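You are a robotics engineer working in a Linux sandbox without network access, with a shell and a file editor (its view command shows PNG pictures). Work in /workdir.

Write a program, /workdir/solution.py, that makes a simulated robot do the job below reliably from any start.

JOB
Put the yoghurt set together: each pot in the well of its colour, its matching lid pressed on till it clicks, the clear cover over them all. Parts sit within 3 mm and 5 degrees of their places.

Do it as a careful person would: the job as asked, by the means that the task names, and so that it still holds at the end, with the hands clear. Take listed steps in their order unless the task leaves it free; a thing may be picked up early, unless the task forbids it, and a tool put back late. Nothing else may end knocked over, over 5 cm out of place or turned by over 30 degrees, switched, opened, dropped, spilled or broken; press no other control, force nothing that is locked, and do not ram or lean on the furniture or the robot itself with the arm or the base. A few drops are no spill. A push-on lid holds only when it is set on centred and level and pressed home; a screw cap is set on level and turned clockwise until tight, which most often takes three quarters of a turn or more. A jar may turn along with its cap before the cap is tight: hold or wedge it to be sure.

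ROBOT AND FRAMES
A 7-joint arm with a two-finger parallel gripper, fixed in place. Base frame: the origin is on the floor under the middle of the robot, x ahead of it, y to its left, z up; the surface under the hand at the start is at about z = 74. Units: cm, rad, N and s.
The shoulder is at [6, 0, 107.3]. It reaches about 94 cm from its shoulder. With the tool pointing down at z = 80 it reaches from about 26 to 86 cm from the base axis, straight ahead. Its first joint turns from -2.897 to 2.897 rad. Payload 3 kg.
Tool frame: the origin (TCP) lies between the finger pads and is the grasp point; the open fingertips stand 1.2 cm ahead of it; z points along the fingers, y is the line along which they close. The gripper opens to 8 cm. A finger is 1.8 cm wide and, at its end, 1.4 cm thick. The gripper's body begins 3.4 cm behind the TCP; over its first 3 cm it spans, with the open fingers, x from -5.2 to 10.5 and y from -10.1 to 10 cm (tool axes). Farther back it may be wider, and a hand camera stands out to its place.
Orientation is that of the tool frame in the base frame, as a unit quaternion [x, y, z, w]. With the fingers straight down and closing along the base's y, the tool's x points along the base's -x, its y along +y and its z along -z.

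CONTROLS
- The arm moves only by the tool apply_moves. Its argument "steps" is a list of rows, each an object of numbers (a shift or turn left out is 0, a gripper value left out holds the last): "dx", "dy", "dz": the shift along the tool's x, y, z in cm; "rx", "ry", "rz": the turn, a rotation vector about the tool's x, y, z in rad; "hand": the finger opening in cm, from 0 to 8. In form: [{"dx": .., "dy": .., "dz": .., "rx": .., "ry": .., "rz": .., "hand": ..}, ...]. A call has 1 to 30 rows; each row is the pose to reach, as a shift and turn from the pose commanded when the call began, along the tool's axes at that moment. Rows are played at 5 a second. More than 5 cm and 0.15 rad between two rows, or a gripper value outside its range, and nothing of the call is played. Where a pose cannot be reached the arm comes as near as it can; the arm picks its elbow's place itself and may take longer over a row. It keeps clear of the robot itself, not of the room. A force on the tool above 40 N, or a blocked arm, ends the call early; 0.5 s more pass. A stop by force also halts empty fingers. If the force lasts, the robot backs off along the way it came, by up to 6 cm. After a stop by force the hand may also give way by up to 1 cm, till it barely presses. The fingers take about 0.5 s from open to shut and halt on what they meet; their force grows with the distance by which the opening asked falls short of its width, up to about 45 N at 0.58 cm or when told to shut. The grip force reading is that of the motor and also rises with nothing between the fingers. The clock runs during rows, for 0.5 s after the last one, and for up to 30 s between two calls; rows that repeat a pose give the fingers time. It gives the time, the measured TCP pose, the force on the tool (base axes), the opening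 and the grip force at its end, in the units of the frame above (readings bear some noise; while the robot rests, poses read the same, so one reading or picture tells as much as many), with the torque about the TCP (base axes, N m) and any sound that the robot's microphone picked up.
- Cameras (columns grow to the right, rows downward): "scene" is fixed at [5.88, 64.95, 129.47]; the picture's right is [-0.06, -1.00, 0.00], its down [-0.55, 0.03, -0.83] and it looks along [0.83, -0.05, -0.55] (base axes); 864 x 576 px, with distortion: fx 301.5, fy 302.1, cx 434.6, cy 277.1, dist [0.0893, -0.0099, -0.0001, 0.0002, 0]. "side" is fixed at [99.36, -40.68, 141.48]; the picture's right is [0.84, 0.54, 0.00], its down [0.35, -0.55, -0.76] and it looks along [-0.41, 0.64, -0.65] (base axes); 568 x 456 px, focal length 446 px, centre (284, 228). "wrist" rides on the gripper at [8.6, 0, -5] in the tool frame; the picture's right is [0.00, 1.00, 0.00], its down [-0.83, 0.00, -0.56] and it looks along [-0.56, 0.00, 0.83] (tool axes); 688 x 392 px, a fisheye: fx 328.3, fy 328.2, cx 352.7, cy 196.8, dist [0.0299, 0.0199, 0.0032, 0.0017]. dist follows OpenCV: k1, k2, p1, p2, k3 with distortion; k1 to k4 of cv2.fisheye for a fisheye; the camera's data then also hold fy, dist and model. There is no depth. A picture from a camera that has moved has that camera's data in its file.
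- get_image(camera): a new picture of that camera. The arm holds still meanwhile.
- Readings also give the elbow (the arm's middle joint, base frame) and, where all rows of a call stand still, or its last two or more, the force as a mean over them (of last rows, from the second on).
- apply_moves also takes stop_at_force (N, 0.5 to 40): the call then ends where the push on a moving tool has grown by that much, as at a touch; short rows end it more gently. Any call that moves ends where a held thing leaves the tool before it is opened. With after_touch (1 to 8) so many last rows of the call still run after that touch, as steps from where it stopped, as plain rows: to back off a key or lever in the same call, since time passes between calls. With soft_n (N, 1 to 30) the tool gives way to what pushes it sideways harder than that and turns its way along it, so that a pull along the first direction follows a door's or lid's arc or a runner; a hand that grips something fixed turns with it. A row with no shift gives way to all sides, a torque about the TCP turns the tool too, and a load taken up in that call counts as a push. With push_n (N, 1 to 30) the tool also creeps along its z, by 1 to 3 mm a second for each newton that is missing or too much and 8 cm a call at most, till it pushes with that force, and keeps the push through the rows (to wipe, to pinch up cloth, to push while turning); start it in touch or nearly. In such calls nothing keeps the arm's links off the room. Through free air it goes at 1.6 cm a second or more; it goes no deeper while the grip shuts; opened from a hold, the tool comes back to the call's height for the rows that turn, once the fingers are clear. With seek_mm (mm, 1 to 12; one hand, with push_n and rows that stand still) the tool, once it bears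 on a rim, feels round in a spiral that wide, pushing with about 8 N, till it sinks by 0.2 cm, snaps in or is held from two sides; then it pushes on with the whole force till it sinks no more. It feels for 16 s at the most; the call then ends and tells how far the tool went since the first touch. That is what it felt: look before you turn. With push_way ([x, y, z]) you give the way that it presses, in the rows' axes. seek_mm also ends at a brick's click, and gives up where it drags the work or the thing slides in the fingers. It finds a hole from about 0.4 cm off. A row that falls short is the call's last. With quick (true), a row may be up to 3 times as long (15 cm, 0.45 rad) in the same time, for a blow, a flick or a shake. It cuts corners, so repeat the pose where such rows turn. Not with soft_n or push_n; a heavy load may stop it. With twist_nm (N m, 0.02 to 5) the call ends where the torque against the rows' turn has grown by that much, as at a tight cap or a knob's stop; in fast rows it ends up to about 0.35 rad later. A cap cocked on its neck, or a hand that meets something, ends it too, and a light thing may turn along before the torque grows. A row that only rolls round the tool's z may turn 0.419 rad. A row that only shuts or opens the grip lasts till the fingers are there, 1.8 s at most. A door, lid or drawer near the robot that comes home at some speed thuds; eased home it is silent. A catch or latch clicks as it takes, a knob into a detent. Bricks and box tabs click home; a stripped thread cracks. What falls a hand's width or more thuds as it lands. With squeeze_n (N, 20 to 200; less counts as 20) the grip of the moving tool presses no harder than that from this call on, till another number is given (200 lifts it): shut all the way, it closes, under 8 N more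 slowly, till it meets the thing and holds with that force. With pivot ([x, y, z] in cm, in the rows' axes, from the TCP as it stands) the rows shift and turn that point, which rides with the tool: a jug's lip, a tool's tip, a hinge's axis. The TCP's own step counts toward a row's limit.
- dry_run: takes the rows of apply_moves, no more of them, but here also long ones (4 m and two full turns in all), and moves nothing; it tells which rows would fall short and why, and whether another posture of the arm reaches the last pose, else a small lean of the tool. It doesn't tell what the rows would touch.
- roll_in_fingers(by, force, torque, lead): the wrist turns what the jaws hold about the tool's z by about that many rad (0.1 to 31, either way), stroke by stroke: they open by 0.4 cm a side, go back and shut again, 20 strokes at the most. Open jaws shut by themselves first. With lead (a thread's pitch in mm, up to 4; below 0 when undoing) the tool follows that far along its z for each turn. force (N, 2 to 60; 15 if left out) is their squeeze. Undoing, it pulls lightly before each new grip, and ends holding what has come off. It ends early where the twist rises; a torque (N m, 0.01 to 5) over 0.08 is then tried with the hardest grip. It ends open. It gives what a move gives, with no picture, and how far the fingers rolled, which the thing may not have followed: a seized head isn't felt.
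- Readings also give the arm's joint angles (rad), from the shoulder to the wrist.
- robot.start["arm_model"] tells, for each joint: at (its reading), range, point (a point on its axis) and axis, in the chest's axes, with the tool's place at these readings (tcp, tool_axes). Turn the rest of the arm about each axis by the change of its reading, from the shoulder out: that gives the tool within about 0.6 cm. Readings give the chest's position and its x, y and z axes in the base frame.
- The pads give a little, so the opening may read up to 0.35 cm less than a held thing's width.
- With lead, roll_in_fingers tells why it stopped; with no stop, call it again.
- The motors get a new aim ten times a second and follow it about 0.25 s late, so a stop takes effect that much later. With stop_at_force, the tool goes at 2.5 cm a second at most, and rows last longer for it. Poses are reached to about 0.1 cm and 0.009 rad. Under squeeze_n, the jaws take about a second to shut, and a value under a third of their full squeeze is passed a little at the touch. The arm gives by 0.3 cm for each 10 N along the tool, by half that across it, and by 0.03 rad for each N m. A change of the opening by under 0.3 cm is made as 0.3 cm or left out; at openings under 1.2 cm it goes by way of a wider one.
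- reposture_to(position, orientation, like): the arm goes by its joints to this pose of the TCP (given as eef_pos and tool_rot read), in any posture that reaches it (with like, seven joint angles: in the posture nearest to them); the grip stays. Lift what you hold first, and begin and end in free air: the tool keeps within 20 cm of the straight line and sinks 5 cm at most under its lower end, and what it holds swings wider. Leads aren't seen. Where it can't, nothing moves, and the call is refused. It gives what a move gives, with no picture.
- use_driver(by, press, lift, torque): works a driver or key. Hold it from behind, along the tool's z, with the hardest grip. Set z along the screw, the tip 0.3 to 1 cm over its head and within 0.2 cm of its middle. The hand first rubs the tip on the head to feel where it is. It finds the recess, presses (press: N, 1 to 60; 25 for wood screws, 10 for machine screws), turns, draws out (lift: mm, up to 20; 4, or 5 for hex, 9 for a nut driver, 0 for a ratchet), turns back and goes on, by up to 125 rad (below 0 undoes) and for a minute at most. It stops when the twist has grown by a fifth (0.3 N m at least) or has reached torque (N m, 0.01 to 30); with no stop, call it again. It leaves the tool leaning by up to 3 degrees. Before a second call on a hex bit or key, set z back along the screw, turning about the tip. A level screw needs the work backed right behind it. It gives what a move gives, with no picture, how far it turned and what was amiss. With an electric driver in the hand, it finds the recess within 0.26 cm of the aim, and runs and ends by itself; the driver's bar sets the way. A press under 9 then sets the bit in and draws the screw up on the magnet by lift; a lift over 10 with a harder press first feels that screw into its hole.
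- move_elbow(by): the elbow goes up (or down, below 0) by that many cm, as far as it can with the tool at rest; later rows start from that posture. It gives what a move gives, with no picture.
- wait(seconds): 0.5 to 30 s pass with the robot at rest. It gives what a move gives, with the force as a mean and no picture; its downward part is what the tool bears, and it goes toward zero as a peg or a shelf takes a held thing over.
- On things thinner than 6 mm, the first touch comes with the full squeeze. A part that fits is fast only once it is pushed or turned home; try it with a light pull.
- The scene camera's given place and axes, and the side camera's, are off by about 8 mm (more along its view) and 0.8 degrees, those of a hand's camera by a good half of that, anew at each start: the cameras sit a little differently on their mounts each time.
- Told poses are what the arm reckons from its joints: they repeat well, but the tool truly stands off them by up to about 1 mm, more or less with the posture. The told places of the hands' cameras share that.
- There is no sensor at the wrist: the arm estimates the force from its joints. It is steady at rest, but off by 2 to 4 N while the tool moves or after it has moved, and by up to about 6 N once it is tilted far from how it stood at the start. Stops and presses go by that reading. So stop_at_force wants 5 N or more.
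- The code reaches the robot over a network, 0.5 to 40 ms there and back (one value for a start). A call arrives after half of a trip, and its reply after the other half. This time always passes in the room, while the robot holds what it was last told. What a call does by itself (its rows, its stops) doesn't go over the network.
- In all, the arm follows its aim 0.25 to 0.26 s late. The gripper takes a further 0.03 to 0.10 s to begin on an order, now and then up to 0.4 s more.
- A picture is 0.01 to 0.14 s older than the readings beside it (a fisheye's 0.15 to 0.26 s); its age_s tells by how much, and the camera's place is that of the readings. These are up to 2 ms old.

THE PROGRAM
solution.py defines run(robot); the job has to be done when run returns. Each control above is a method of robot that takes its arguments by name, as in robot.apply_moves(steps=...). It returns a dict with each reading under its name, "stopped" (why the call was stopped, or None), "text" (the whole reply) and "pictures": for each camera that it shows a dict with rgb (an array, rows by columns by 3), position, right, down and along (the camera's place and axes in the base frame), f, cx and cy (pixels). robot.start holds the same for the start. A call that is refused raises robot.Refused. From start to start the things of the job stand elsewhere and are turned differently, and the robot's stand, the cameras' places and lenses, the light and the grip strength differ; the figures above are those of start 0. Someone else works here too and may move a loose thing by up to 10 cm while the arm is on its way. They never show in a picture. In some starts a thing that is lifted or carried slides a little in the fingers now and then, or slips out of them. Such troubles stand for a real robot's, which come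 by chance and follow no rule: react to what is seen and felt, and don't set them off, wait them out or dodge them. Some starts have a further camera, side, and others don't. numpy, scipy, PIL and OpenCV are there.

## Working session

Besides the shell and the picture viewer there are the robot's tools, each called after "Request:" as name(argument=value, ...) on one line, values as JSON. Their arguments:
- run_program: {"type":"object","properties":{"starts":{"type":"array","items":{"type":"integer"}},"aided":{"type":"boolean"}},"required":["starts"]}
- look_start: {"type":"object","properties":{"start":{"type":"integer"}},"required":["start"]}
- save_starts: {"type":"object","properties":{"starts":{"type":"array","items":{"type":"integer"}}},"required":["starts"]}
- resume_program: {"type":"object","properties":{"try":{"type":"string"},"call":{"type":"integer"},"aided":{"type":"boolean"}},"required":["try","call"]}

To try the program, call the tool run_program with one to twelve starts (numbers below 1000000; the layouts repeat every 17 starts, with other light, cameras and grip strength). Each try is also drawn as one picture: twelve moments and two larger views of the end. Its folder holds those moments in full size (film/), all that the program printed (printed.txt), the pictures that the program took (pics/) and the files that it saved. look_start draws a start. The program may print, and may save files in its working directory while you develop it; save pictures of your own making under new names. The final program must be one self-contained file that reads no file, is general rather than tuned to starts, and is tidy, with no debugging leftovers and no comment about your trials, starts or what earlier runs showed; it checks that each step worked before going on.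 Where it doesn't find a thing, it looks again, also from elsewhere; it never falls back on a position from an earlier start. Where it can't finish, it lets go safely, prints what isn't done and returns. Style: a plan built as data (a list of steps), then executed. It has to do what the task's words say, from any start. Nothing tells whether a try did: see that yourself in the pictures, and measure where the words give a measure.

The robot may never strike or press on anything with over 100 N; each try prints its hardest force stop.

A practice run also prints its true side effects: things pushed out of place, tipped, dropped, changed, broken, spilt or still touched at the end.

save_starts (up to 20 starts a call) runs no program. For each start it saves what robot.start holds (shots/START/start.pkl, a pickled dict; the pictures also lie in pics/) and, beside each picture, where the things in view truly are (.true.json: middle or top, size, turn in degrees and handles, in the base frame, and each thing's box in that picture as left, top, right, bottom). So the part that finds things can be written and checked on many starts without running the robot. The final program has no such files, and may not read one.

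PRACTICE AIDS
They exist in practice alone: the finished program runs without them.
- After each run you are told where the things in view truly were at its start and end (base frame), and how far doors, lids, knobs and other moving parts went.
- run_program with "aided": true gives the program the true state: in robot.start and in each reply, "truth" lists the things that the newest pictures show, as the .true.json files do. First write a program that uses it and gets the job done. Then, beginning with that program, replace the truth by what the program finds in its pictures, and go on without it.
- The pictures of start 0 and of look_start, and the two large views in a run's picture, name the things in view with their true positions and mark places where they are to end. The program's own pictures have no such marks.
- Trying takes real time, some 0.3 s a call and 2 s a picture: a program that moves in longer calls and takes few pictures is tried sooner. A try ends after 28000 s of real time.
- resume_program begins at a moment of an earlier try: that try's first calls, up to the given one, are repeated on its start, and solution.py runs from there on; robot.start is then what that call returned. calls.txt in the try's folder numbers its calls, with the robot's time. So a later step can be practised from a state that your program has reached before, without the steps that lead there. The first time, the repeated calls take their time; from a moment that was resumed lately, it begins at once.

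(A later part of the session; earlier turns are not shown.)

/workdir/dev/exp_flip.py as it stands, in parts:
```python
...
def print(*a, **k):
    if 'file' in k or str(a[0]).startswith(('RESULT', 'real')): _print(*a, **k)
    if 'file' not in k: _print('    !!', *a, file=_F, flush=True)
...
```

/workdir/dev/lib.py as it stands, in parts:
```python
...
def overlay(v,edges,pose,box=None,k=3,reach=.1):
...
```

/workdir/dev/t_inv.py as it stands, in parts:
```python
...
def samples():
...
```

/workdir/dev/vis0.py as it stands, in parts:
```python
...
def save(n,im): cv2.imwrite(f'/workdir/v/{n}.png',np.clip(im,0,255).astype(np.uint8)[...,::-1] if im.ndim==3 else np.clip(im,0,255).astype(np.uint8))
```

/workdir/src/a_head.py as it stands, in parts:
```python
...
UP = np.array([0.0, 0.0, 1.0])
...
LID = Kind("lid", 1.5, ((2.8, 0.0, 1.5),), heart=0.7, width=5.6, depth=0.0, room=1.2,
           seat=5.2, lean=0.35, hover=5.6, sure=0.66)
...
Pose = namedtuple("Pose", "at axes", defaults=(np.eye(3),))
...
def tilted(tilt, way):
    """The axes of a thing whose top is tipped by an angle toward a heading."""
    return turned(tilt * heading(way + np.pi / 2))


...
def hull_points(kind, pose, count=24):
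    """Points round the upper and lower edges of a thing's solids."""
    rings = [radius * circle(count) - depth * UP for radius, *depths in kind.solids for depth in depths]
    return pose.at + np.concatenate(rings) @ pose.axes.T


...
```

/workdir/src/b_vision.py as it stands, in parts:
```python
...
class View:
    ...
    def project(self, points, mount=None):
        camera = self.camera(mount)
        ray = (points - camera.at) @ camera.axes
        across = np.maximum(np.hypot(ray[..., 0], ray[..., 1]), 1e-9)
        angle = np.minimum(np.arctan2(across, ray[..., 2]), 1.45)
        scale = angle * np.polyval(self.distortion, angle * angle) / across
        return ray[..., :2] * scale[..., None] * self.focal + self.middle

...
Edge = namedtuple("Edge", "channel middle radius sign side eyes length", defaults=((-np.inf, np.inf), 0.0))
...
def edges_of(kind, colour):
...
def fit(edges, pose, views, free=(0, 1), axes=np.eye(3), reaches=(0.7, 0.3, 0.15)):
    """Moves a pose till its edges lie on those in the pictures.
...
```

```bash
cd /workdir && cat src/e_job.py
```

```text
# ---------------------------------------------------------------- the skills

class Trouble(Exception):
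    """A step went wrong; a fresh look and a new attempt may mend it."""


TOUCH, PRESSES = 8.0, (20.0, 32.0)  # the forces that end a guarded move and the presses on a lid
OVERVIEW = [np.array([30, bearing, 112, 0, 0]) for bearing in (1.5, 0.9, 0.3, -0.3)]
LOOKOUTS = ((14, -10), (20, 1), (8, 10), (17, 13), (2, 2), (11, -14), (5, -7))  # back from a point, and aside


class Job:
    """The skills that the steps of the plan are made of."""

    def __init__(self, robot):
        self.robot, self.arm, self.lens = robot, Arm(robot), Lens()
        self.scene = Scene([Thing(kind, colour) for kind in (POT, LID) for colour in COLOURS]
                           + [Thing(COVER, "teal")])
        self.planner = Planner(self.arm, self.scene)
        self.held = self.grip = None  # the thing in the hand, and its pose in the tool frame
        self.grip_seen = False
        self.lookout_offsets = itertools.cycle(LOOKOUTS)

    # ------------------------------------------------------------ seeing

    def look(self):
        """A picture, with the hand's contents masked; a held thing is measured in it first."""
        view = View(self.robot.get_image(camera="wrist")["pictures"]["wrist"], self.lens, self.arm.tool())
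        if self.held:
            self.grip_seen = self.measure_held(view)
            if self.held.kind is not COVER:
                view.hide(hull_points(self.held.kind, carried(view.tool, self.grip)))
        view.hide_fingers(self.arm.width())
        return view

    def tour(self, stances, floor=0.0):
        """Pictures from these stances, going from one to the next no lower than floor."""
        views = []
        for stance in stances:
            self.travel(stance, floor)
            views.append(self.look())
        return views

    def outer_ring(self):
        bearing = self.arm.stance_at(self.scene.maker.at)[BEARING]
        return [np.array([56, bearing + turn, 110, 0, -0.2]) for turn in (-0.7, -0.25, 0.2, 0.6)]

    def lookouts(self, point):
        """Stances from which the surroundings of a point can be seen; other ones each time."""
        radius, bearing = self.arm.stance_at(point)[[RADIUS, BEARING]]
        return [np.array([max(min(radius, 76) - back, 30), bearing + side / radius, 105, 0, 0])
                for back, side in itertools.islice(self.lookout_offsets, 3)]

    def survey(self):
        """Finds the maker, calibrates the camera on it, and finds everything else."""
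        scene, arm = self.scene, self.arm
        scene.maker = scene.leaflet = None
        views = self.tour(OVERVIEW, 112)
        middle = np.array([45, 25, TABLE_GUESS + MAKER_HEIGHT])
        maker = find_maker(views, middle, 60)
        if maker is None:
            views += self.tour([np.array([52, b, 110, 0, -0.2]) for b in np.arange(-0.6, 1.6, 0.5)], 110)
            maker = find_maker(views, middle, 70)
        if maker is None:
            raise Trouble("the maker is not in sight")
        scene.maker = maker
        views += self.tour(self.outer_ring(), 110)
        close = [arm.holding(maker.at, np.array([aside, 0, 15.0]), twist, lean)
                 for aside, twist, lean in ((0, -1.4, 0), (0, 0, 0), (0, 1.5, 0), (-6, np.pi, 0.5))]
        self.calibrate(views + self.tour(close[:1], 106) + self.tour(close[1:]))
        foot = scene.maker.at - MAKER_HEIGHT * UP
        scene.table = foot[2]
        scene.leaflet = find_leaflet(*map_table(views, foot), arm.stance_at(foot)[BEARING])
        self.find_standing(views, foot, 70)
        feet = [foot + MAKER_RADIUS * circle(24)] + [hull_points(thing.kind, thing.pose) for thing in scene.loose()]
        scene.ground = ConvexHull(np.concatenate(feet)[:, :2]).equations
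        self.search()

    def calibrate(self, views):
        scene, lens = self.scene, self.lens
        scene.maker, lens.mount = align_mount(views, scene.maker)
        deck = np.median(colours_at(views, scene.maker.at + 1.5 * circle(8)), 0)
        lens.gain = np.float32(lens.gain * deck.mean() / deck)
        scene.wells = ring_colours(views, scene.maker)
        result = fit(ring_edges(scene.wells), scene.maker, views, (0, 1, 2, 5, *range(6, 12)),
                     reaches=(1.0, 0.6, 1.0, 0.6, 0.3, 0.15))
        note("calibration", result.share, result.pose.at, result.mount)
        scene.maker, lens.mount = result.pose, result.mount
        if result.share < 0.7:
            raise Trouble("the maker's rings don't fit the pictures")

    def lost(self):
        return [thing for thing in self.scene.things if thing.pose is None and thing is not self.held]

    def find_standing(self, views, middle, half, doubt=0.0):
        """Looks for the lost things standing on a square of the table; doubt asks for a better fit."""
        scene = self.scene
        for kind in (COVER, POT, LID):
            wanted = [thing for thing in self.lost() if thing.kind is kind]
            if not wanted:
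                continue

            def possible(tops):
                return ((scene.gap(tops - kind.height * UP) > kind.solids[-1][0] - 2.0)
                        & (self.arm.stance_at(tops)[..., RADIUS] < 104))

            found = []
            for paint, result in sorted(find_things(kind, views, [*middle[:2], scene.table + kind.height], half,
                                                    possible), key=lambda entry: -entry[1].share):
                if result.share > kind.sure + doubt and all(apart(result.pose.at, other.pose.at) > 3 for _, other in found):
                    found.append((paint, result))
            costs = np.array([[min(hue_gap(paint, thing.colour), 45) / 45 - result.share for paint, result in found]
                              for thing in wanted])
            rivals = [thing.colour for thing in scene.of_kind(kind) if thing not in wanted]
            for row, column in zip(*linear_sum_assignment(costs)):
                paint, result = found[column]
                if passes_for(paint, wanted[row].colour, rivals):
                    self.locate(wanted[row], result.pose, views)
                    note("found", wanted[row], result.pose.at, result.share, hue_gap(paint, wanted[row].colour), tilt_of(wanted[row].pose))

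    def locate(self, thing, pose, views):
        if thing.kind is LID:
            pose = right_way_round(pose, [self.scene.unblocked(view, pose.at) for view in views])
        thing.pose = settled(thing.kind, pose, self.scene.table)

    def scan(self, stances, middle, half):
        """Looks at a square of the table for the lost things, whichever way up they are."""
        scene, views = self.scene, self.tour(stances)
        self.recheck(views)
        self.find_standing(views, middle, half, doubt=0.18)
        for thing in self.lost():
            result = find_fallen(thing.kind, thing.colour, views, np.array([*middle[:2], scene.table]), half, scene.is_free)
            if result.share > thing.kind.sure - 0.05:
                self.locate(thing, result.pose, views)
                note("lying", thing, thing.pose.at, tilt_of(thing.pose), result.share)
        self.find_standing(views, middle, half)

    def search(self):
        """Looks for whatever is lost: round where it was last, then all over the table."""
        for thing in self.scene.things:
            for _ in range(2):
                if thing in self.lost() and thing.last:
                    self.scan(self.lookouts(thing.last.at), thing.last.at, 24)
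        if self.lost():
            self.scan([*OVERVIEW, *self.outer_ring()], self.scene.maker.at, 60)

    def recheck(self, views, target=None):
        """Measures the target and the other loose things in view anew; tells whether all have stayed."""
        stayed = True
        for thing in self.scene.loose():
            clear = [self.scene.unblocked(view, thing.pose.at) for view in views
                     if apart(thing.pose.at, view.tool.at) < 26]
            fits = [fit_near(thing.kind, thing.colour, thing.pose, [view]) for view in clear
                    if thing is target or view.shows(hull_points(thing.kind, thing.pose)) > 0.8]
            if not fits:
                continue
            result = max(fits, key=lambda trial: trial.share)
            note("check", thing, thing is target, result.share, result.count, result.pose.at - thing.pose.at)
            if result.share < thing.kind.sure - 0.1:
                thing.leave(thing.pose)
                stayed = False
            elif np.abs(hull_points(thing.kind, result.pose) - hull_points(thing.kind, thing.pose)).max() > 0.7:
                thing.pose, stayed = result.pose, False
            elif thing is target:
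                thing.pose = result.pose
        return stayed

    def follow_maker(self, view):
        """Measures the maker's place anew, looking round for it if it has been moved."""
        scene, edges = self.scene, ring_edges(self.scene.wells)
        result = fit(edges, scene.maker, [scene.unblocked(view)], (0, 1, 5), reaches=(0.5, 0.25, 0.12))
        note("maker", result.share, result.count, result.pose.at - scene.maker.at)
        if result.share < 0.42 or result.count < 40:
            views = self.tour(self.lookouts(scene.maker.at))
            rough = find_maker(views, scene.maker.at, 26) or scene.maker
            result = max((fit(edges, Pose(rough.at, turned(sixth * np.pi / 3 * UP) @ rough.axes), views, (0, 1, 5))
                          for sixth in range(6)), key=lambda trial: trial.share)
            note("maker again", result.share, result.count, result.pose.at - scene.maker.at)
            if result.share < 0.3:
                raise Trouble("the maker is not in sight")
        scene.maker = result.pose
        for thing in scene.things:
            if thing.home:
                thing.pose = Pose(scene.seat(thing))

    def measure_held(self, view):
        """Fits the held thing's pose in the hand; tells whether it shows there."""
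        kind, tool, expected = self.held.kind, view.tool, carried(view.tool, self.grip)
        edges, best = edges_of(kind, self.held.colour), Fit(expected, 0.0, 0, None)
        for slide, tilt in ((0, 0), (0.8, 0), (0, 0.15), (0, -0.15), (0.8, 0.15), (0.8, -0.15), (0, 0.35), (0, -0.35)):
            swing = turned(tilt * tool.axes[:, 1])
            start = Pose(tool.at + swing @ (expected.at - tool.at) - slide * UP, swing @ expected.axes)
            trial = fit(edges, start, [view], range(5), start.axes, (0.5, 0.25, 0.12, 0.08))
            best = max(best, trial, key=lambda result: result.share)
            if best.share > kind.sure + 0.1:
                break
        tilt = np.linalg.norm(best.pose.axes[:, 2] - expected.axes[:, 2])
        note("held", self.held, best.share, best.count, (best.pose.at - expected.at) @ tool.axes, tilt)
        if best.share < kind.sure - 0.1:
            return False
        if tilt < (0.015 if kind is COVER else 0.03):
            best = fit(edges, Pose(best.pose.at, expected.axes), [view], (0, 1, 2), reaches=(0.12, 0.08))
        self.grip = seen_from(tool, best.pose)
        note("grip", self.grip.at)
        return True

    def sits(self, thing, view):
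        """Whether the picture shows the thing in its place, where it is measured."""
        seat = self.scene.seat(thing)
        edges = edges_of(thing.kind, thing.colour)[:4 if thing.kind is POT else None]
        result = fit(edges, Pose(seat), [self.scene.unblocked(view, seat)], reaches=(0.5, 0.25, 0.12, 0.08))
        note("seated", thing, result.share, result.count, result.pose.at - seat)
        thing.pose = result.pose
        return result.share > thing.kind.sure - 0.1 and apart(result.pose.at, seat) < 0.3

    def confirm(self, things, view):
        """Makes sure that things sit in their places, looking again from elsewhere in case of doubt."""
        doubted = [thing for thing in things if not self.sits(thing, view)]
        for stance in self.lookouts(self.scene.maker.at) if doubted else ():
            view, = self.tour([stance])
            self.follow_maker(view)
            doubted = [thing for thing in doubted if not self.sits(thing, view)]
            if not doubted:
                return
        for thing in doubted:
            thing.leave(thing.pose)
        if doubted:
            raise Trouble(f"the {doubted[0]} doesn't sit in its place")

    # ------------------------------------------------------------ handling

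    def move(self, *stances, **options):
        """Moves the arm; tells whether it got there. Losing the held thing on the way is a trouble."""
        arrived = self.arm.go(*stances, **options)
        if self.held and abs(self.arm.width() - width_in(self.held, self.grip)) > 0.8:
            thing = self.release()
            raise Trouble(f"the {thing} slipped out of the fingers")
        return arrived

    def travel(self, stance, floor=0.0):
        """Goes to a stance along a clear way, high enough to pass over whatever may have been moved."""
        arm, load = self.arm, hull_points(self.held.kind, self.grip) if self.held else np.zeros((0, 3))
        if arm.flipped():
            aloft = np.array([54, arm.stance()[BEARING], 110, 0, 0])
            self.move(*self.planner.route(arm.stance(), aloft, load, 104) or [aloft])
            if arm.stance()[HEIGHT] > 103:
                arm.unflip(aloft)
        arm.lift_elbow()
        floor = max(floor, self.scene.table + (8.5 + self.held.kind.height if self.held else 13))
        way = self.planner.route(arm.stance(), stance, load, floor)
        if way is None:
            raise Trouble("there is no clear way")
        if not self.move(*way):
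            raise Trouble(f"the arm was held up on its way ({self.arm.reading['stopped']})")

    def pick(self, thing, grasp):
        arm, planner = self.arm, self.planner
        arm.opening = opening_for(thing, grasp.grip)
        hover = planner.backed_off(grasp.stance, APPROACH)
        self.travel(hover)
        if not self.recheck([self.look()], thing):
            raise Trouble("something has been moved")
        stance = planner.stance_like(grasp.stance, thing.pose, grasp.grip)
        if self.move(planner.backed_off(stance, APPROACH - 2), stance, stride=0.5, stop_at_force=TOUCH):
            arm.set_fingers(0.0)
            if abs(arm.width() - width_in(thing, grasp.grip)) < 0.5:
                self.held, self.grip = thing, seen_from(arm.tool(), thing.pose)
                thing.leave(thing.pose)
                return
            arm.set_fingers(opening_for(thing, grasp.grip))
        self.move(hover)
        raise Trouble(f"the fingers missed the {thing}")

    def line_up(self, goal, hover, sight):
        """Brings the held thing over a goal, which sight(view) measures anew; gives the stance that sets it there."""
        thing, planner = self.held, self.planner
        for _ in range(4):
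            grasp = planner.best_grasp(thing, [goal], self.grip, planner.under(thing))
            if grasp.merit <= TOO_TIGHT:
                raise Trouble(f"there is no room to set the {thing} down")
            self.travel(raised(grasp.stance, hover))
            goal = sight(self.look())
            stance = planner.stance_like(grasp.stance, goal, self.grip)
            wanted, tool = self.arm.pose(raised(stance, hover)), self.arm.tool()
            if np.linalg.norm(wanted.at - tool.at) < 0.8 and np.abs(wanted.axes - tool.axes).max() < 0.06:
                return stance
        raise Trouble(f"the {thing} doesn't stay in line")

    def lower(self, stance, hover):
        """Lowers the held thing till it touches; tells whether that is at the height of the stance."""
        self.move(raised(stance, hover - 0.8), raised(stance, 1.4), stride=0.5, stop_at_force=TOUCH)
        self.move(raised(stance, -0.5), stride=0.15, stop_at_force=TOUCH)
        note("touch", self.arm.tool().at - self.arm.pose(stance).at, self.arm.reading["force"], self.arm.heard)
        return self.arm.stance()[HEIGHT] - stance[HEIGHT] < 0.45

    def press(self):
        """Presses down, harder each time; tells whether a click is heard."""
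        for force in PRESSES:
            if "snap" not in self.arm.heard:
                self.move(raised(self.arm.stance(), -2.8), stride=0.12, stop_at_force=force)
                note("press", force, self.arm.tool().at, self.arm.reading["force"], self.arm.heard)
        return "snap" in self.arm.heard

    def release(self):
        thing, self.held = self.held, None
        thing.leave(carried(self.arm.tool(), self.grip))
        self.arm.set_fingers(opening_for(thing, self.grip))
        return thing

    def let_go(self):
        self.release()
        self.move(self.planner.backed_off(self.arm.stance(), APPROACH))

    def put_down(self, goal):
        """Sets the held thing down on the table, where it counts as lost till it has been seen."""
        def sight(view):
            if not self.recheck([view]):
                raise Trouble("something has been moved")
            return goal

        self.lower(self.line_up(goal, 4.0, sight), 4.0)
        self.let_go()

    def free_hand(self):
        """Stands what is in the hand on a free spot, or else puts it back where it was taken."""
        thing = self.held
        if thing:
            spots = [Pose(spot + thing.kind.height * UP) for spot in self.planner.free_spots(thing)]
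            self.put_down(next((spot for spot in spots
                                if self.planner.best_grasp(thing, [spot], self.grip).merit > TIGHT), thing.last))

    def take(self, thing):
        """Gets a thing into the hand in a grip that can seat it, first moving it or its neighbours if need be."""
        if self.held is thing and abs(upright_lean(self.grip)) < thing.kind.lean + 0.25 and not end_to_end(self.grip):
            return
        self.free_hand()
        for _ in range(5):
            self.search()
            if thing.pose is None:
                raise Trouble(f"the {thing} is not in sight")
            mover, transfer = self.planner.next_move(thing)
            note("take", thing, mover, transfer.merit, transfer.start.stance, transfer.goal and transfer.goal.at)
            if transfer.merit <= TOO_TIGHT:
                thing.leave(thing.pose)
                raise Trouble(f"the hand can't get at the {thing}")
            self.pick(mover, transfer.start)
            if apart(transfer.goal.at, self.scene.seat(thing)) < 1:
                return
            self.put_down(transfer.goal)
        raise Trouble(f"the {thing} doesn't come to stand within reach")

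    # ------------------------------------------------------------ the steps

    def seat(self, thing):
        """Takes a thing to its place in the set, and checks that it sits there."""
        def sight(view):
            if not self.grip_seen:
                raise Trouble(f"the {thing} doesn't show in the hand")
            self.follow_maker(view)
            if kind is not LID:
                return Pose(scene.seat(thing))
            self.confirm([scene.pot_for(thing)], view)
            return Pose(scene.pot_for(thing).pose.at + (LID.seat - POT.seat) * UP)

        scene, kind = self.scene, thing.kind
        self.take(thing)
        stance = self.line_up(Pose(scene.seat(thing)), kind.hover, sight)
        self.arm.heard = ""
        if not (self.lower(stance, kind.hover) and (kind is not LID or self.press())):
            self.move(raised(stance, kind.hover))
            raise Trouble(f"the {thing} doesn't go home")
        self.let_go()
        thing.pose, thing.home = Pose(scene.seat(thing)), True
        self.confirm([thing], self.look())

    def close_set(self, cover):
        """Checks that all the lids are still on, and seats the cover."""
        if not self.held:
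            view, = self.tour([self.arm.holding(self.scene.maker.at, np.array([-3, 0, 19.0]), 0.0, 0.0)])
            self.follow_maker(view)
            self.confirm(self.scene.of_kind(LID), view)
        self.seat(cover)

    def withdraw(self):
        self.free_hand()
        stance = self.arm.stance()
        self.travel(np.array([np.clip(stance[RADIUS] - 15, 35, 50), stance[BEARING], 108, stance[TWIST], 0]))


# ---------------------------------------------------------------- the plan

Step = namedtuple("Step", "title stage action thing needs")
TURN = 4  # attempts at a step before the others have their turn


def build_plan(job):
    """Pots, lids, cover; the nearer things of each kind first, which clears the way to the farther."""
    def distance(thing):
        return np.inf if thing.pose is None else job.arm.stance_at(thing.pose.at)[RADIUS]

    scene = job.scene
    pots, lids, (cover,) = (sorted(scene.of_kind(kind), key=distance) for kind in (POT, LID, COVER))
    return ([Step(f"set the {pot} in its well", 0, job.seat, pot, ()) for pot in pots]
            + [Step(f"press the {lid} on", 1, job.seat, lid, (scene.pot_for(lid),)) for lid in lids]
            + [Step("put the cover on", 2, job.close_set, cover, (*pots, *lids))])


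def attempt(job, title, action, *things, times=1):
    """Tells whether the action went through without a trouble, within so many attempts."""
    for _ in range(times):
        try:
            action(*things)
            return True
        except (Trouble, job.robot.Refused) as trouble:
            print(f"{title}: {trouble}")
    return False


def execute(job, plan):
    """Works through the open steps in their order. One that keeps failing is put off, and at last given up."""
    tries = Counter()
    while True:
        ready = [step for step in plan
                 if not step.thing.home and all(thing.home for thing in step.needs) and tries[step] < 3 * TURN]
        if not ready:
            return
        step = min(ready, key=lambda step: (tries[step] // (2 * TURN), step.stage, tries[step] // TURN))
        tries[step] += 1
        if not attempt(job, step.title, step.action, step.thing) and tries[step] % TURN == 0:
            attempt(job, "free the hand", job.free_hand)


def run(robot):
    job = Job(robot)
    if not attempt(job, "look over the table", job.survey, times=TURN):
        print("Not done: nothing was put together, as the set wasn't found.")
        return
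    plan = build_plan(job)
    execute(job, plan)
    attempt(job, "take the hand away", job.withdraw, times=TURN)
    undone = [step.title for step in plan if not step.thing.home]
    print("Not done: " + "; ".join(undone) if undone else "The set is together.")
```

```bash
cd /workdir/dev && for f in hook.py drops.py drops_report.py exp_flip.py t_scan.py t_view.py lib.py data.py keep.py t_lying.py; do echo "#### $f"; cat $f; done
```

```text
#### hook.py

# ======== development wrapper (not part of the final program) ========
import pickle as _pk, time as _tm
_F = open('moves.txt', 'w')
def note(*a):
    print('    #', *[('%.2f' % x if isinstance(x, float) else np.round(x, 2).tolist() if isinstance(x, np.ndarray) else x) for x in a], file=_F, flush=True)
_print = print
def print(*a, **k):
    _print(*a, **k)
    if 'file' not in k: _print('    !!', *a, file=_F, flush=True)
class _Log:
    def __init__(s, robot):
        s._r = robot; s.start = robot.start; s.Refused = robot.Refused; s.log = []; s.last = robot.start; s.tag = ''; s.calls = _F; s.n = 0; s.seen = {}
    def _move(s, name, k):
        o = s.last = getattr(s._r, name)(**k); s.n += 1
        print(s.n, name[:5], len(k.get('steps', ())), {a: b for a, b in k.items() if a != 'steps'} or '', 't', o['clock'], o['eef_pos'], 'F', o['force'], 'g', o['grip_width'], o['grip_force'], 'q', np.round(o['joint angles'], 2).tolist(), o.get('heard', ''), o['stopped'] or '', o['text'].split('clock')[0].strip(), file=s.calls, flush=True)
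        return o
    def __getattr__(s, name): return lambda **k: s._move(name, k)
    def get_image(s, camera):
        i = s._r.get_image(camera=camera); s.n += 1
        print(s.n, 'picture', len(s.log), file=s.calls, flush=True)
        for t in i.get('truth') or ():
            was = s.seen.get(t['name']); s.seen[t['name']] = t
            if was and (np.linalg.norm(np.subtract(was['centre'], t['centre'])) > .25 or abs(was['tilt'] - t['tilt']) > 2):
                print('    TRUE', t['name'], was['centre'], '->', t['centre'], 'tilt', t['tilt'], file=s.calls)
        i2 = dict(i); i2['pictures'] = {c: dict(p, rgb=None) for c, p in i['pictures'].items()}
        s.log.append(dict(n=s.n, cam=camera, move={k: v for k, v in s.last.items() if k != 'pictures'}, img=i2))
        _pk.dump(s.log, open('log.pkl', 'wb'))
        return i
_run = run
def run(robot):
    t0 = _tm.time(); c0 = _tm.process_time(); r = _Log(robot)
    try: _run(r)
    finally:
        print('real %.0f s, cpu %.0f s, calls %d, pictures %d' % (_tm.time() - t0, _tm.process_time() - c0, r.n, len(r.log)))
        if robot.start.get('truth'):
            r.get_image('scene'); T = r.seen; m = np.array(T['yoghurt maker']['centre']); a = np.radians(T['yoghurt maker']['yaw']); bad = []
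            for i, c in enumerate(COLOURS):
                for n, z in ((c + ' stoneware pot', 4.1), (c + ' pot lid', 7.3)):
                    e = np.array(T[n]['centre']) - m - z * UP; e = e - min((7.2 * heading(a + k * np.pi / 6) for k in range(12)), key=lambda w: np.linalg.norm(w - e))
                    if np.hypot(*e[:2]) > .27 or abs(e[2]) > .11 or T[n]['tilt'] > 2: bad.append((n, e.round(2).tolist(), T[n]['tilt']))
            t = T['clear dome cover']; e = np.array(t['centre']) - m - 6.7 * UP
            if np.hypot(*e[:2]) > .25 or abs(e[2]) > .11 or t['tilt'] > 2: bad.append(('cover', e.round(2).tolist(), t['tilt']))
            print('VERDICT', bad or 'ok')
#### drops.py

# ======== drop tests (development only) ========
def print(*a, **k):
    if 'file' in k or str(a[0]).startswith(('VERDICT', 'real', 'Not done', 'The set')): _print(*a, **k)
    if 'file' not in k: _print('    !!', *a, file=_F, flush=True)
_init, _travel = Job.__init__, Job.travel
def _new_init(self, robot):
    _init(self, robot)
    rng = self.rng = np.random.default_rng(int(abs(sum(robot.start['eef_pos'])) * 1e4) + int(robot.start['pictures']['wrist']['rgb'].sum()))
    T = self.scene.things
    self.drop = [T[i] for i in rng.choice(6, DROPS[0], replace=False)] + [T[6 + i] for i in rng.choice(6, DROPS[1], replace=False)] + ([T[12]] if rng.random() < DROPS[2] else [])
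def _new_travel(self, stance, floor=0.0):
    if self.held in self.drop:
        thing = self.held; self.drop.remove(thing); arm = self.arm
        way = self.planner.route(arm.stance(), stance, hull_points(thing.kind, self.grip), self.scene.table + 8.5 + thing.kind.height)
        steps = arm.path([arm.stance(), *way], 4.5)[:26]; tool, poses = arm.tool(), arm.pose(steps)
        rows = np.c_[(poses.at - tool.at) @ tool.axes, Rotation.from_matrix(tool.axes.T @ poses.axes).as_rotvec()]
        k = min(int(self.rng.integers(2, 7)) if self.rng.random() < DROPS[3] else int(self.rng.integers(3, len(rows))), len(rows) - 1)
        note('DROP', thing, k, len(rows))
        arm.reading = self.robot.apply_moves(steps=[dict(zip(("dx", "dy", "dz", "rx", "ry", "rz", "hand"), map(float, (*r, 0 if i < k else thing.kind.width + 1.2)))) for i, r in enumerate(rows[:k + 2])])
        self.release()
        raise Trouble(f'test drop of the {thing}')
    _travel(self, stance, floor)
Job.__init__, Job.travel = _new_init, _new_travel
#### drops_report.py
import sys,re
for d in sys.argv[1:]:
    L=open(d+'/moves.txt').read().split('\n'); print('==',d)
    for i,l in enumerate(L):
        if '# DROP' in l or 'slipped out' in l:
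            m=re.search(r'(\w+ pot|\w+ lid|cover)(?= \d| slipped)',l).group(1); name={'pot':'stoneware pot','lid':'pot lid'}.get(m.split()[-1]); name=m.split()[0]+' '+name if name else 'clear dome cover'
            t=next((x for x in L[i:] if 'TRUE '+name in x),'')
            f=next((x for x in L[i:] if re.search(r'# (found|lying) '+m,x)),'')
            print('  ',l.strip()[2:].split(':')[-1],'|',t.split('->')[-1],'|',f.strip()[2:].replace(m,''))
#### exp_flip.py

# ======== lid turning experiment (development only) ========
def print(*a, **k):
    if 'file' in k or str(a[0]).startswith(('RESULT', 'real')): _print(*a, **k)
    if 'file' not in k: _print('    !!', *a, file=_F, flush=True)
def _run(robot):
    job = Job(robot); job.survey(); sc = job.scene; P = job.planner
    _pk.dump((job.lens.mount, job.lens.gain, tuple(sc.maker), sc.wells, sc.table), open('lens.pkl', 'wb'))
    plan = build_plan(job); execute(job, plan[:6])
    def state(lid):
        job.search(); t = robot.seen[lid.colour + ' pot lid']
        if t['tilt'] > 170: lid.pose = Pose(np.array([*t['centre'][:2], sc.table]), tilted(np.pi, 0))
        if t['tilt'] < 10: lid.pose = Pose(np.array([*t['centre'][:2], sc.table + 1.5]))
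        elif t['tilt'] < 170 and lid.pose and lid.pose.axes[:, 2] @ lid.last.axes[:, 2] < 0:
            lid.pose = Pose(lid.pose.at - 1.5 * lid.pose.axes[:, 2], lid.pose.axes * [1, -1, -1])
        return t['tilt'], round(float(apart(t['centre'], lid.last.at)), 1)
    def turn(lid, tilt, height):
        poses = [Pose(s + height * UP + .75 * a[:, 2], a) for s in P.free_spots(lid) for a in (tilted(tilt, w) for w in np.arange(12) * np.pi / 6)]
        tr = P.transfer(lid, poses); note('turn', lid, tilt, height, tr.merit, tr.start.stance)
        if tr.merit < .3: raise Trouble('no plan')
        job.pick(lid, tr.start); job.put_down(tr.goal)
        return state(lid)
    for i, step in enumerate(plan[6:12]):
        lid, out = step.thing, []
        try:
            out.append(turn(lid, 1.95, 5.8))
            for n in range(3):
                if out[-1][0] > 170: out += ['AB'[i % 2], turn(lid, *((1.1, 7.0), (1.62, 2.85))[i % 2])]
                elif out[-1][0] > 10: out += ['C', turn(lid, 0.5, 2.6)]
        except (Trouble, robot.Refused) as e:
            out.append(str(e)); attempt(job, 'free', job.free_hand)
        print('RESULT', lid, out)
        if robot.seen[lid.colour + ' pot lid']['tilt'] < 10: attempt(job, 'seat', job.seat, lid, times=2)
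_grips = grips_for
def grips_for(thing):
    return _grips(thing) + ([(grip_on(thing, -.5), 0.6)] if thing.kind is LID and tilt_of(thing.pose) < .2 else [])
#### t_scan.py
from t_view import *
from t_plan import R
def true_pose(t,kind,table):
    if t['tilt']<3 or t['tilt']>177:
        ax=tilted(np.pi*(t['tilt']>90),0); return Pose(np.array(t['centre'])+kind.height/2*ax[:,2],ax)
def job_at(L,lens,mk,w,i):
    job=Job(R); job.lens=lens; sc=job.scene; sc.maker,sc.wells,sc.table=mk,w,mk.at[2]-5.5
    T={t['name']:t for l in L[:i+1] for t in l['img']['truth']}
    for t in sc.things:
        t.pose=true_pose(T[tname(t.kind,t.colour)],t.kind,sc.table); t.home=t.pose is not None and np.linalg.norm(t.pose.at-sc.seat(t))<.4
    return job,T
if __name__=='__main__':
  for d in sys.argv[1:]:
    L,lens,mk,w=setup(d); M=open('/workdir/runs/'+os.path.basename(d)[:-4]+'/moves.txt').read().split('\n'); out=[]
    for ln in M:
        if ' picture ' in ln: i=int(ln.split()[-1])
        m=re.search(r'# (found|lying) (\w+ pot|\w+ lid|cover)',ln)
        if m and i>12:
            job,T=job_at(L,lens,mk,w,i); t=next(t for t in job.scene.things if str(t)==m.group(2)); tr=T[tname(t.kind,t.colour)]; t.pose=None; t.home=False
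            job.tour=lambda s:[mkview(l,lens) for l in L[i-2:i+1]]; log=[]
            Job.scan.__globals__['note']=lambda *a:log.append(a); t0=time.time()
            job.scan(None,np.array(tr['centre']),24)
            r=[a for a in log if a[0] in('found','lying') and a[1] is t]
            out.append(f"{t} {tr['tilt']}: "+('NONE '+str([round(a[4],2) for a in log if a[0]=='fallen']) if t.pose is None else '%s %.0f e=%.2f s=%.2f'%(r[0][0],np.degrees(tilt_of(t.pose)),np.linalg.norm(t.pose.at-t.kind.height/2*t.pose.axes[:,2]-tr['centre']),r[0][3 if r[0][0]=='found' else 4]))+' '+str([(str(a[1]),round(a[3],2)) for a in log if a[0]=='check' and a[3]<.62] or ''))
    print(d[-6:-4],'; '.join(out))
#### t_view.py
from lib import *
from data import load
import re,os
def setup(d):
    L=load(d); lens=Lens(); f='/workdir/keep/'+os.path.basename(d).replace('.pkl','')+'.lens'
    if not os.path.exists(f):
        V=[mkview(l,lens) for l in L[:12]]
        mk=find_maker(V[:4],np.array([45,25,79.5]),60); mk,lens.mount=align_mount(V,mk)
        deck=np.median(colours_at(V,mk.at+1.5*circle(8)),0); lens.gain=np.float32(deck.mean()/deck); w=ring_colours(V,mk)
        res=fit(ring_edges(w),mk,V,(0,1,2,5,*range(6,12)),reaches=(1,.6,1,.6,.3,.15))
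        pickle.dump((res.mount,lens.gain,tuple(res.pose),w),open(f,'wb'))
    lens.mount,lens.gain,mk,w=pickle.load(open(f,'rb'))
    return L,lens,Pose(*mk),w
#### lib.py
import sys,glob,pickle,time; sys.path.insert(0,'/workdir/dev')
def note(*a): pass
exec(''.join(open(f).read() for f in sorted(glob.glob('/workdir/src/*.py'))))
from data import survey
from vis0 import save
np.set_printoptions(precision=3,suppress=True,linewidth=170)
def mkview(l,lens):
    m=l['move']
    v=View(l['img']['pictures']['wrist'],lens,Pose(np.array(m['eef_pos']),Rotation.from_quat(m['tool_rot']).as_matrix()))
    if m['grip_force']<10: v.hide_fingers(m['grip_width'])
    return v
def top(t):
    p=np.array(t['centre'],float); p[2]=t['foot_top_z'][1]; return p
def tname(kind,c): return {POT:f'{c} stoneware pot',LID:f'{c} pot lid',COVER:'clear dome cover'}[kind]
def overlay(v,edges,pose,box=None,k=3,reach=.1):
    a=cv2.resize(np.clip(v.rgb,0,255).astype(np.uint8),None,fx=k,fy=k,interpolation=cv2.INTER_CUBIC)
    a[cv2.resize(v.clear,None,fx=k,fy=k,interpolation=cv2.INTER_NEAREST)==0]//=2
    px=lambda p:tuple(((p+.5)*k-.5).round().astype(int))
    for e in edges:
        t=trace(v,e,pose,reach,v.lens.mount)
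        if not len(t.points): continue
        q=v.project(pose.at+t.points@pose.axes.T); m=((q-t.pixels)*t.normals).sum(1)
        for p,p2,d in zip(t.pixels,q,m):
            cv2.circle(a,px(p),1,(0,255,0) if abs(d)<1.2 else (255,0,255),-1); cv2.line(a,px(p),px(p+(p2-p)*5),(0,0,255))
    return a if box is None else a[box[0]*k:box[1]*k,box[2]*k:box[3]*k]
#### data.py
import pickle,glob,numpy as np,cv2,os
def load(d):
    L=pickle.load(open('/workdir/keep/'+os.path.basename(d).replace('.pkl','')+'.pkl','rb'))
    for l in L: l['img']['pictures']['wrist']['rgb']=cv2.imdecode(l['jpg'],1)[...,::-1].copy()
    return L
survey=None
#### keep.py
import sys,pickle,glob,cv2,os
for d in sys.argv[1:]:
    L=[l for l in pickle.load(open(d+'/log.pkl','rb')) if l['cam']=='wrist']; files=sorted(glob.glob(d+'/pics/*_wrist.png'),key=lambda f:int(os.path.basename(f).split('_')[0]))[-len(L):]
    for l,f in zip(L,files): l['jpg']=cv2.imencode('.jpg',cv2.imread(f),[cv2.IMWRITE_JPEG_QUALITY,98,cv2.IMWRITE_JPEG_SAMPLING_FACTOR,cv2.IMWRITE_JPEG_SAMPLING_FACTOR_444])[1]
    pickle.dump(L,open('/workdir/keep/'+os.path.basename(d)+'.pkl','wb'))
#### t_lying.py
from t_plan import *
rng=np.random.default_rng(0); out=[]; mode=sys.argv[1]
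if len(sys.argv)>2: Planner.parking.__globals__['FLIP']=eval(sys.argv[2])
for s in range(17):
  for k in range(2):
    sc=scene_of(s); arm=Arm(R); P=Planner(arm,sc); kind=LID if mode=='lid' else POT
    order=[t for kd in (POT,LID) for t in sorted(sc.of_kind(kd),key=lambda t:arm.stance_at(t.pose.at)[0])]; i=rng.integers(6)+6*(kind is LID); t=order[i]
    for o in order[:i]: o.pose=Pose(sc.seat(o)); o.home=True
    home=t.pose.at.copy()
    while 1:
        way=rng.uniform(0,2*np.pi); m=home+rng.uniform(*((4,10) if mode=='lying' else (0,5)))*heading(rng.uniform(0,7)); m[2]=76.5 if mode=='lying' else 74+kind.height/2
        ax=tilted(np.pi/2 if mode=='lying' else np.pi,way); t.pose=Pose(m+kind.height/2*ax[:,2],ax)
        if sc.gap(hull_points(kind,t.pose),(t,)).min()>0: break
    t0=time.time(); st=arm.stance_at(m)
    msg,_,ok=play(P,t,np.array([50,st[1],105,0,0])); out.append(ok)
    if not ok or (k==0 and s%4==0): print(s,msg,'t=%.0f'%(time.time()-t0),flush=True)
print(sys.argv[1:],np.mean(out))
```

```bash
cd /workdir/dev && cat t_inv2.py; cat t_plan.py; time python3 t_scan.py ../keep/016_start*.pkl
```

```text
from t_inv import *
def feat(s,R):
    pts=np.concatenate([r*circle(int(8*r)+4) for r in np.linspace(.4,R,5)])
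    lv=np.log(colours_at([s['v']],s['pose'].at+pts).max(1)+10)
    A=np.c_[pts[:,:2],np.ones(len(pts))]
    if len(lv)<len(pts): return [np.nan]*3
    res=lv-A@np.linalg.lstsq(A,lv,rcond=None)[0]
    return np.median(lv)-np.percentile(lv,6),res.std(),lv.std()
S=samples(); inv=np.array([s['inv'] for s in S]); ok=np.array([s['ang']<65 for s in S])
for R in (2.0,2.15,2.3):
    F=np.array([feat(s,R) for s in S])
    for k in range(3): print(R,k,'U',np.nanpercentile(F[~inv&ok,k],[50,90,95,98,100]),'I',np.nanpercentile(F[inv&ok,k],[0,2,10,50]))
F=np.array([feat(s,2.15)[0] for s in S]); F=np.nan_to_num(F,nan=.12)
u=[i for i in np.argsort(-F) if not inv[i] and ok[i]][:20]; v=[i for i in np.argsort(F) if inv[i] and ok[i]][:10]; print(F[u],F[v])
save('a',np.vstack([np.hstack([crop(S[i],100) for i in r]) for r in (u[:10],u[10:],v)]))
from lib import *
TT=pickle.load(open('/workdir/dev/truth.pkl','rb'))
class R: start=pickle.load(open('/workdir/shots/0/start.pkl','rb'))
def scene_of(s):
    T=TT[s]; _,_,at,ax,cols=pickle.load(open(f'/workdir/dev/cal{s}.pkl','rb'))
    things=[Thing(k,c,Pose(top(T[tname(k,c)]))) for k in (POT,LID) for c in COLOURS]+[Thing(COVER,'teal',Pose(top(T['clear dome cover'])))]
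    t=T['leaflet']; a=np.radians(t['yaw']+90); p=np.array(t['centre'])-9.15*heading(a); p[2]=74
    sc=Scene(things,74,Pose(at,ax),cols,Pose(p,turned(a*UP)))
    sc.ground=ConvexHull(np.concatenate([hull_points(t.kind,t.pose) for t in things]+[at+MAKER_RADIUS*circle(24)])[:,:2]).equations
    return sc
def routes(P,t,tr,here,hover):
    arm=P.arm; arm.opening=opening_for(t,tr.start.grip)
    r1=P.route(here,P.backed_off(tr.start.stance,7),np.zeros((0,3)),87)
    keep,t.pose=t.pose,None; arm.opening=0
    e=P.best_grasp(t,[tr.goal],tr.start.grip,P.under(t),tr.start.stance[3])
    r2=P.route(tr.start.stance,raised(e.stance,hover),hull_points(t.kind,tr.start.grip),82.5+t.kind.height); t.pose=keep
    return ('' if r1 else ' NOWAY1')+('' if r2 else ' NOWAY2'),e
def play(P,t,here,verbose=False):
    sc=P.scene; msg=''
    for n in range(5):
        m,tr=P.next_move(t); st=P.arm.stance_at(m.pose.at)
        if tr.merit<=TOO_TIGHT: return msg+f' [{t} r={st[0]:.0f} STUCK]',here,False
        final=apart(tr.goal.at,sc.seat(t))<1
        r,e=routes(P,m,tr,here,m.kind.hover if final else 4); here=P.backed_off(e.stance,7)
        if r or not final or tr.merit<.6 or verbose: msg+=f' [{m} r={st[0]:.0f} {"seat" if final else "park"} m={tr.start.merit:.1f},{e.merit:.1f} {"END" if end_to_end(tr.start.grip) else ""}{tr.start.stance[3:].round(1)}->{e.stance[[0,3,4]].round(1)}{r}]'
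        m.pose=Pose(sc.seat(t)) if final else tr.goal
        if not final and m.kind is LID and tilt_of(tr.goal)>.2: m.pose=Pose(np.r_[tr.goal.at[:2],75.5])
        if final: t.home=True; return msg,here,'NOWAY' not in msg
    return msg+' LOOP',here,False
if __name__=='__main__':
  for s in map(int,sys.argv[1:]):
    sc=scene_of(s); arm=Arm(R); P=Planner(arm,sc); msg=''; t0=time.time(); here=np.array([50,.5,100,3.1,.5])
    for kind in (POT,LID,COVER):
        for t in sorted(sc.of_kind(kind),key=lambda t:arm.stance_at(t.pose.at)[0]):
            m,here,ok=play(P,t,here); msg+=m
    print(s,msg,'t=%.0f'%(time.time()-t0))
64 green pot 0: found 0 e=0.14 s=0.83 ; green pot 0: found 0 e=0.11 s=0.89 ; red pot 90: lying 90 e=0.56 s=0.71 ; yellow pot 0: found 0 e=0.13 s=0.86 ; purple lid 180: found 180 e=0.17 s=0.85 ; red lid 180: found 180 e=0.19 s=0.86 ; blue lid 180: lying 156 e=0.27 s=0.92 ; purple lid 180: lying 180 e=0.15 s=0.89 ; green lid 180: lying 133 e=0.57 s=0.88 ; blue lid 180: lying 180 e=0.22 s=0.96 ; green lid 180: lying 180 e=0.18 s=0.92 
65 orange lid 180: lying 180 e=0.12 s=0.92 ; purple lid 180: lying 122 e=0.20 s=0.88 ; yellow lid 180: found 180 e=0.33 s=0.85 ; red lid 180: lying 180 e=0.14 s=0.95 ; blue lid 180: lying 168 e=0.25 s=0.95 ; green lid 180: lying 180 e=0.17 s=0.90 
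67 purple lid 180: lying 180 e=0.19 s=0.92 ; purple lid 180: lying 150 e=0.04 s=0.82 ; blue lid 180: lying 180 e=0.21 s=0.88 ; orange lid 180: lying 180 e=0.16 s=0.85 ; green lid 180: lying 168 e=0.19 s=0.92 ; yellow lid 180: found 180 e=0.18 s=0.84 
70 red lid 180: lying 180 e=0.08 s=0.95 ; blue lid 180: lying 155 e=0.50 s=0.95 ; green lid 180: lying 180 e=0.13 s=0.99 ; yellow lid 180: found 180 e=0.09 s=0.93 ; orange lid 180: lying 180 e=0.14 s=0.96 [('red lid', np.float64(0.59))]; purple lid 0: found 0 e=0.20 s=0.99 
71 red lid 180: found 180 e=0.08 s=0.77 ; blue lid 180: lying 143 e=0.59 s=0.97 ; green lid 180: lying 165 e=0.04 s=0.85 
75 cover 0: found 0 e=0.18 s=0.63 ; yellow lid 180: lying 144 e=0.17 s=0.85 ; orange lid 180: lying 180 e=0.13 s=0.86 ; red lid 180: lying 180 e=0.11 s=0.91 ; blue lid 180: lying 148 e=0.47 s=0.88 ; purple lid 180: lying 180 e=0.21 s=0.97 ; green lid 180: lying 180 e=0.29 s=0.93 
real	1m18.837s
user	1m18.864s
sys	0m0.152s
```

```bash
cd /workdir/dev && cat t_inv.py && cat > t_inv3.py <<'E'
from t_inv import *
S=[s for s in samples() if s['inv']]
print(len(S))
rng=np.random.default_rng(1); ims=[]
for i in rng.choice(len(S),15,replace=False):
    s=S[i]; v=s['v']; pose=Pose(s['pose'].at-1.5*UP,tilted(np.pi,0)); c=s['c']
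    r=fit(edges_of(LID,c),pose,[v]); p=v.project(hull_points(LID,pose)); m=p.mean(0).round().astype(int); h=int(np.ptp(p,axis=0).max()*.7)
    a=overlay(v,edges_of(LID,c),r.pose,(max(m[1]-h,0),m[1]+h,max(m[0]-h,0),m[0]+h),k=4,reach=.15)
    a=cv2.resize(a,(260,260)); cv2.putText(a,'%.2f %d'%(r.share,s['ang']),(2,14),0,.5,(255,255,255)); ims.append(a)
save('a',np.vstack([np.hstack(ims[i:i+5]) for i in (0,5,10)]))
E
```

```text
from t_view import *
def samples():
    out=[]
    for d in sorted(glob.glob('/workdir/keep/016*.pkl')):
        L,lens,mk,w=setup(d)
        for i,l in enumerate(L):
            if l['move']['grip_force']>10: continue
            v=mkview(l,lens); T=l['img']['truth']
            for t in T:
                if t['name'].endswith('lid') and t['centre'][2]<75 and t['tilt'] in (0,180):
                    p=Pose(np.array([*t['centre'][:2],mk.at[2]-4.0])); c=t['name'].split()[0]
                    eye=v.camera().at-p.at
                    if v.shows(hull_points(LID,p))<.95 or np.linalg.norm(eye)>48: continue
                    r=fit(edges_of(LID,c),p,[v])
                    if r.share>.6: out.append(dict(d=d[-6:-4],i=i,v=v,c=c,pose=r.pose,inv=t['tilt']==180,dist=np.linalg.norm(eye),ang=np.degrees(np.arccos(unit(eye)[2])),share=r.share))
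    return out
def crop(s,n=120):
    v=s['v']; c=v.project(s['pose'].at-.7*UP); h=3.7*v.focal[0]/s['dist']
    M=np.float32([[n/2/h,0,n/2-c[0]*n/2/h],[0,n/2/h,n/2-c[1]*n/2/h]]); a=cv2.warpAffine(v.rgb,M,(n,n),flags=cv2.INTER_CUBIC).clip(0,255).astype(np.uint8)
    cv2.putText(a,'%s %d %d'%('I' if s['inv'] else 'U',s['dist'],s['ang']),(2,10),0,.35,(255,255,255)); return a
if __name__=='__main__':
    S=samples(); rng=np.random.default_rng(0)
    for inv in (0,1):
        for near in (0,1): x=[s['share'] for s in S if s['inv']==inv and (s['dist']<25)==near]; print(inv,near,len(x),np.percentile(x,[0,10,50,90]))
    rows=[]
    for c in COLOURS:
        row=[]
        for inv,near,n in ((1,1,2),(1,0,4),(0,1,2),(0,0,2)):
            x=[s for s in S if s['c']==c and s['inv']==inv and (s['dist']<25)==near]
            row+=[crop(x[k]) for k in rng.choice(len(x),n,replace=len(x)<n)] if x else [np.zeros((120,120,3))]*n
        rows.append(np.hstack(row))
    save('a',np.vstack(rows))
```

```bash
cd /workdir/dev && time python3 t_inv3.py && ls ../v
```

```text
177
a.png
b.png
cal.png
layouts.png
s0.png
scene_a.png
scene_b.png
scene_c.png
side_a.png
wrist_a.png
real	0m7.000s
user	0m6.510s
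sys	0m0.708s
```

View /workdir/v/a.png

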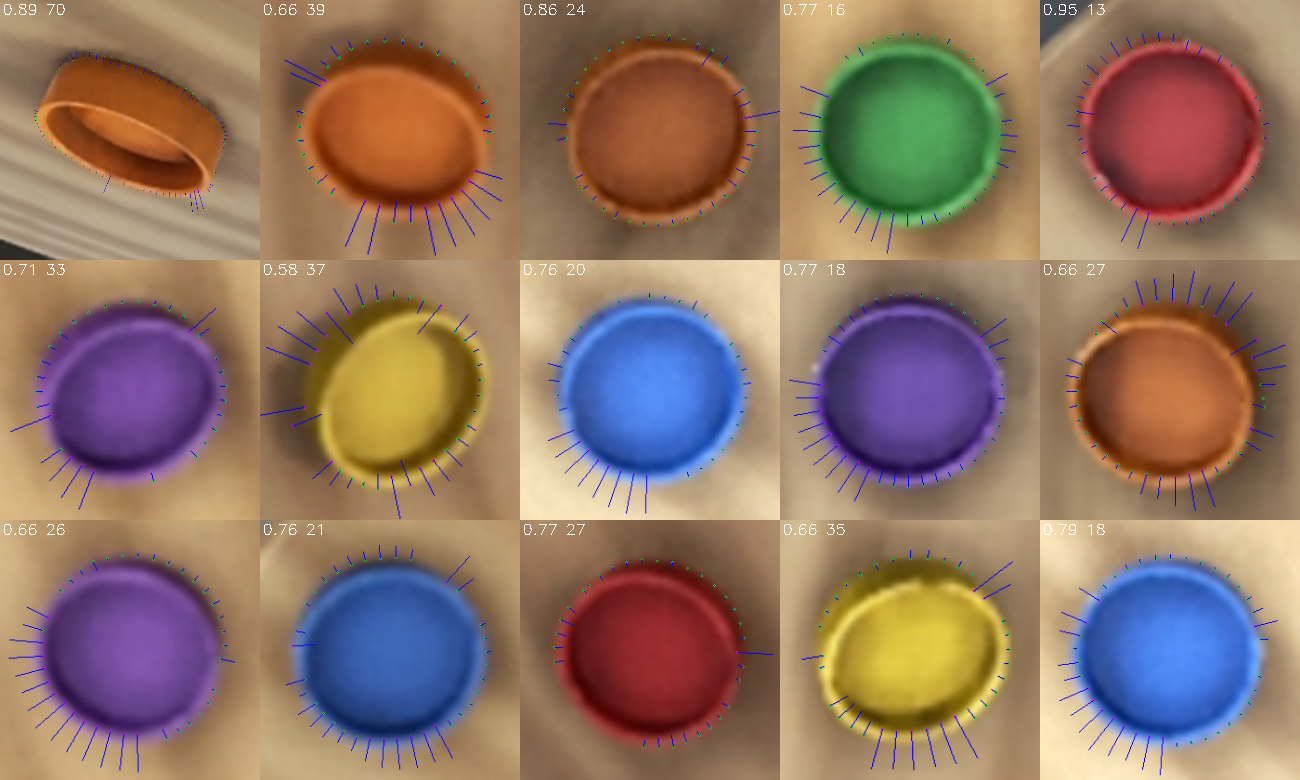

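```bash
cd /workdir/dev && cat > t_inv4.py <<'E'
from t_inv import *
A=samples(); S=[s for s in A if s['inv']]; U=[s for s in A if not s['inv']][::3]
B=(-np.inf,-1.5)
def base(c): return edges_of(LID,c)[:4]
var={'old':lambda c:edges_of(LID,c)}
for r in (2.42,2.46,2.5,2.54):
    var['in%.2f'%r]=lambda c,r=r:base(c)+[Edge('white',-1.5*UP,r,-1,0,B)]
    var['far%.2f'%r]=lambda c,r=r:base(c)+[Edge('white',-1.5*UP,r,-1,-1,B)]
var['in+out']=lambda c:base(c)+[Edge('white',-1.5*UP,2.48,-1,0,B),Edge('white',-1.5*UP,2.82,0,-1,B)]
for k,f in var.items():
    o=[]
    for X in (S,U):
        sh=np.array([fit(f(s['c']),Pose(s['pose'].at-1.5*UP,tilted(np.pi,0)),[s['v']]).share for s in X]); near=np.array([s['dist']<25 for s in X])
        o+=[np.percentile(sh[~near],[0,10,50,90]).round(2),np.percentile(sh[near],[0,10,50,90]).round(2)]
    print(k,*o)
E
python3 t_inv4.py
```

```text
old [0.41 0.58 0.68 0.9 ] [0.74 0.76 0.84 0.95] [0.62 0.84 0.94 1.  ] [0.58 0.73 0.86 0.91]
in2.42 [0.49 0.67 0.86 0.94] [0.53 0.6  0.8  0.86] [0.29 0.34 0.51 0.66] [0.39 0.44 0.52 0.7 ]
far2.42 [0.67 0.83 0.94 1.  ] [0.72 0.78 0.92 0.96] [0.41 0.45 0.65 0.87] [0.57 0.59 0.72 0.91]
in2.46 [0.67 0.84 0.92 0.98] [0.58 0.66 0.88 0.91] [0.29 0.36 0.51 0.63] [0.31 0.39 0.47 0.62]
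far2.46 [0.68 0.89 0.97 1.  ] [0.8  0.82 0.88 0.94] [0.41 0.47 0.67 0.85] [0.41 0.51 0.66 0.83]
in2.50 [0.72 0.86 0.94 1.  ] [0.73 0.77 0.86 0.92] [0.31 0.37 0.51 0.62] [0.29 0.36 0.48 0.57]
far2.50 [0.71 0.9  0.97 1.  ] [0.75 0.78 0.86 0.95] [0.4  0.49 0.69 0.85] [0.4  0.45 0.63 0.78]
in2.54 [0.63 0.85 0.94 1.  ] [0.78 0.79 0.82 0.87] [0.31 0.41 0.52 0.66] [0.29 0.32 0.47 0.52]
far2.54 [0.74 0.89 0.97 1.  ] [0.62 0.65 0.78 0.95] [0.41 0.51 0.68 0.88] [0.34 0.41 0.57 0.72]
in+out [0.55 0.69 0.79 0.93] [0.73 0.75 0.8  0.87] [0.45 0.49 0.58 0.68] [0.35 0.43 0.53 0.66]
```

```bash
cd /workdir/dev && cat > t_inv4.py <<'E'
from t_inv import *
A=samples()
B=(-np.inf,-1.5)
f=lambda c:edges_of(LID,c)[:4]+[Edge('white',-1.5*UP,2.5,-1,0,B)]
for s in A:
    s['si']=fit(f(s['c']),Pose(s['pose'].at-1.5*UP,tilted(np.pi,0)),[s['v']]).share
for inv in (1,0):
  for lo,hi in ((0,30),(30,50),(50,90)):
    X=[s for s in A if s['inv']==inv and lo<=s['ang']<hi]
    print(inv,lo,len(X),np.percentile([s['si'] for s in X],[0,2,10,50,90,98,100]).round(2),np.percentile([s['si']-s['share'] for s in X],[0,2,10,50,90,98,100]).round(2))
E
python3 t_inv4.py
```

```text
1 0 77 [0.75 0.85 0.88 0.94 1.   1.   1.  ] [-0.13 -0.05 -0.    0.14  0.27  0.35  0.39]
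1 30 88 [0.73 0.78 0.85 0.94 1.   1.   1.  ] [-0.03  0.    0.05  0.16  0.28  0.33  0.39]
1 50 12 [0.72 0.73 0.76 0.88 0.94 0.99 1.  ] [-0.19 -0.16 -0.01  0.05  0.22  0.23  0.23]
0 0 35 [0.28 0.31 0.33 0.44 0.54 0.59 0.59] [-0.72 -0.67 -0.58 -0.47 -0.31 -0.23 -0.16]
0 30 151 [0.29 0.31 0.38 0.51 0.62 0.66 0.69] [-0.69 -0.66 -0.57 -0.45 -0.31 -0.24 -0.15]
0 50 130 [0.33 0.36 0.39 0.55 0.65 0.71 0.71] [-0.66 -0.62 -0.56 -0.41 -0.25 -0.17 -0.14]
```

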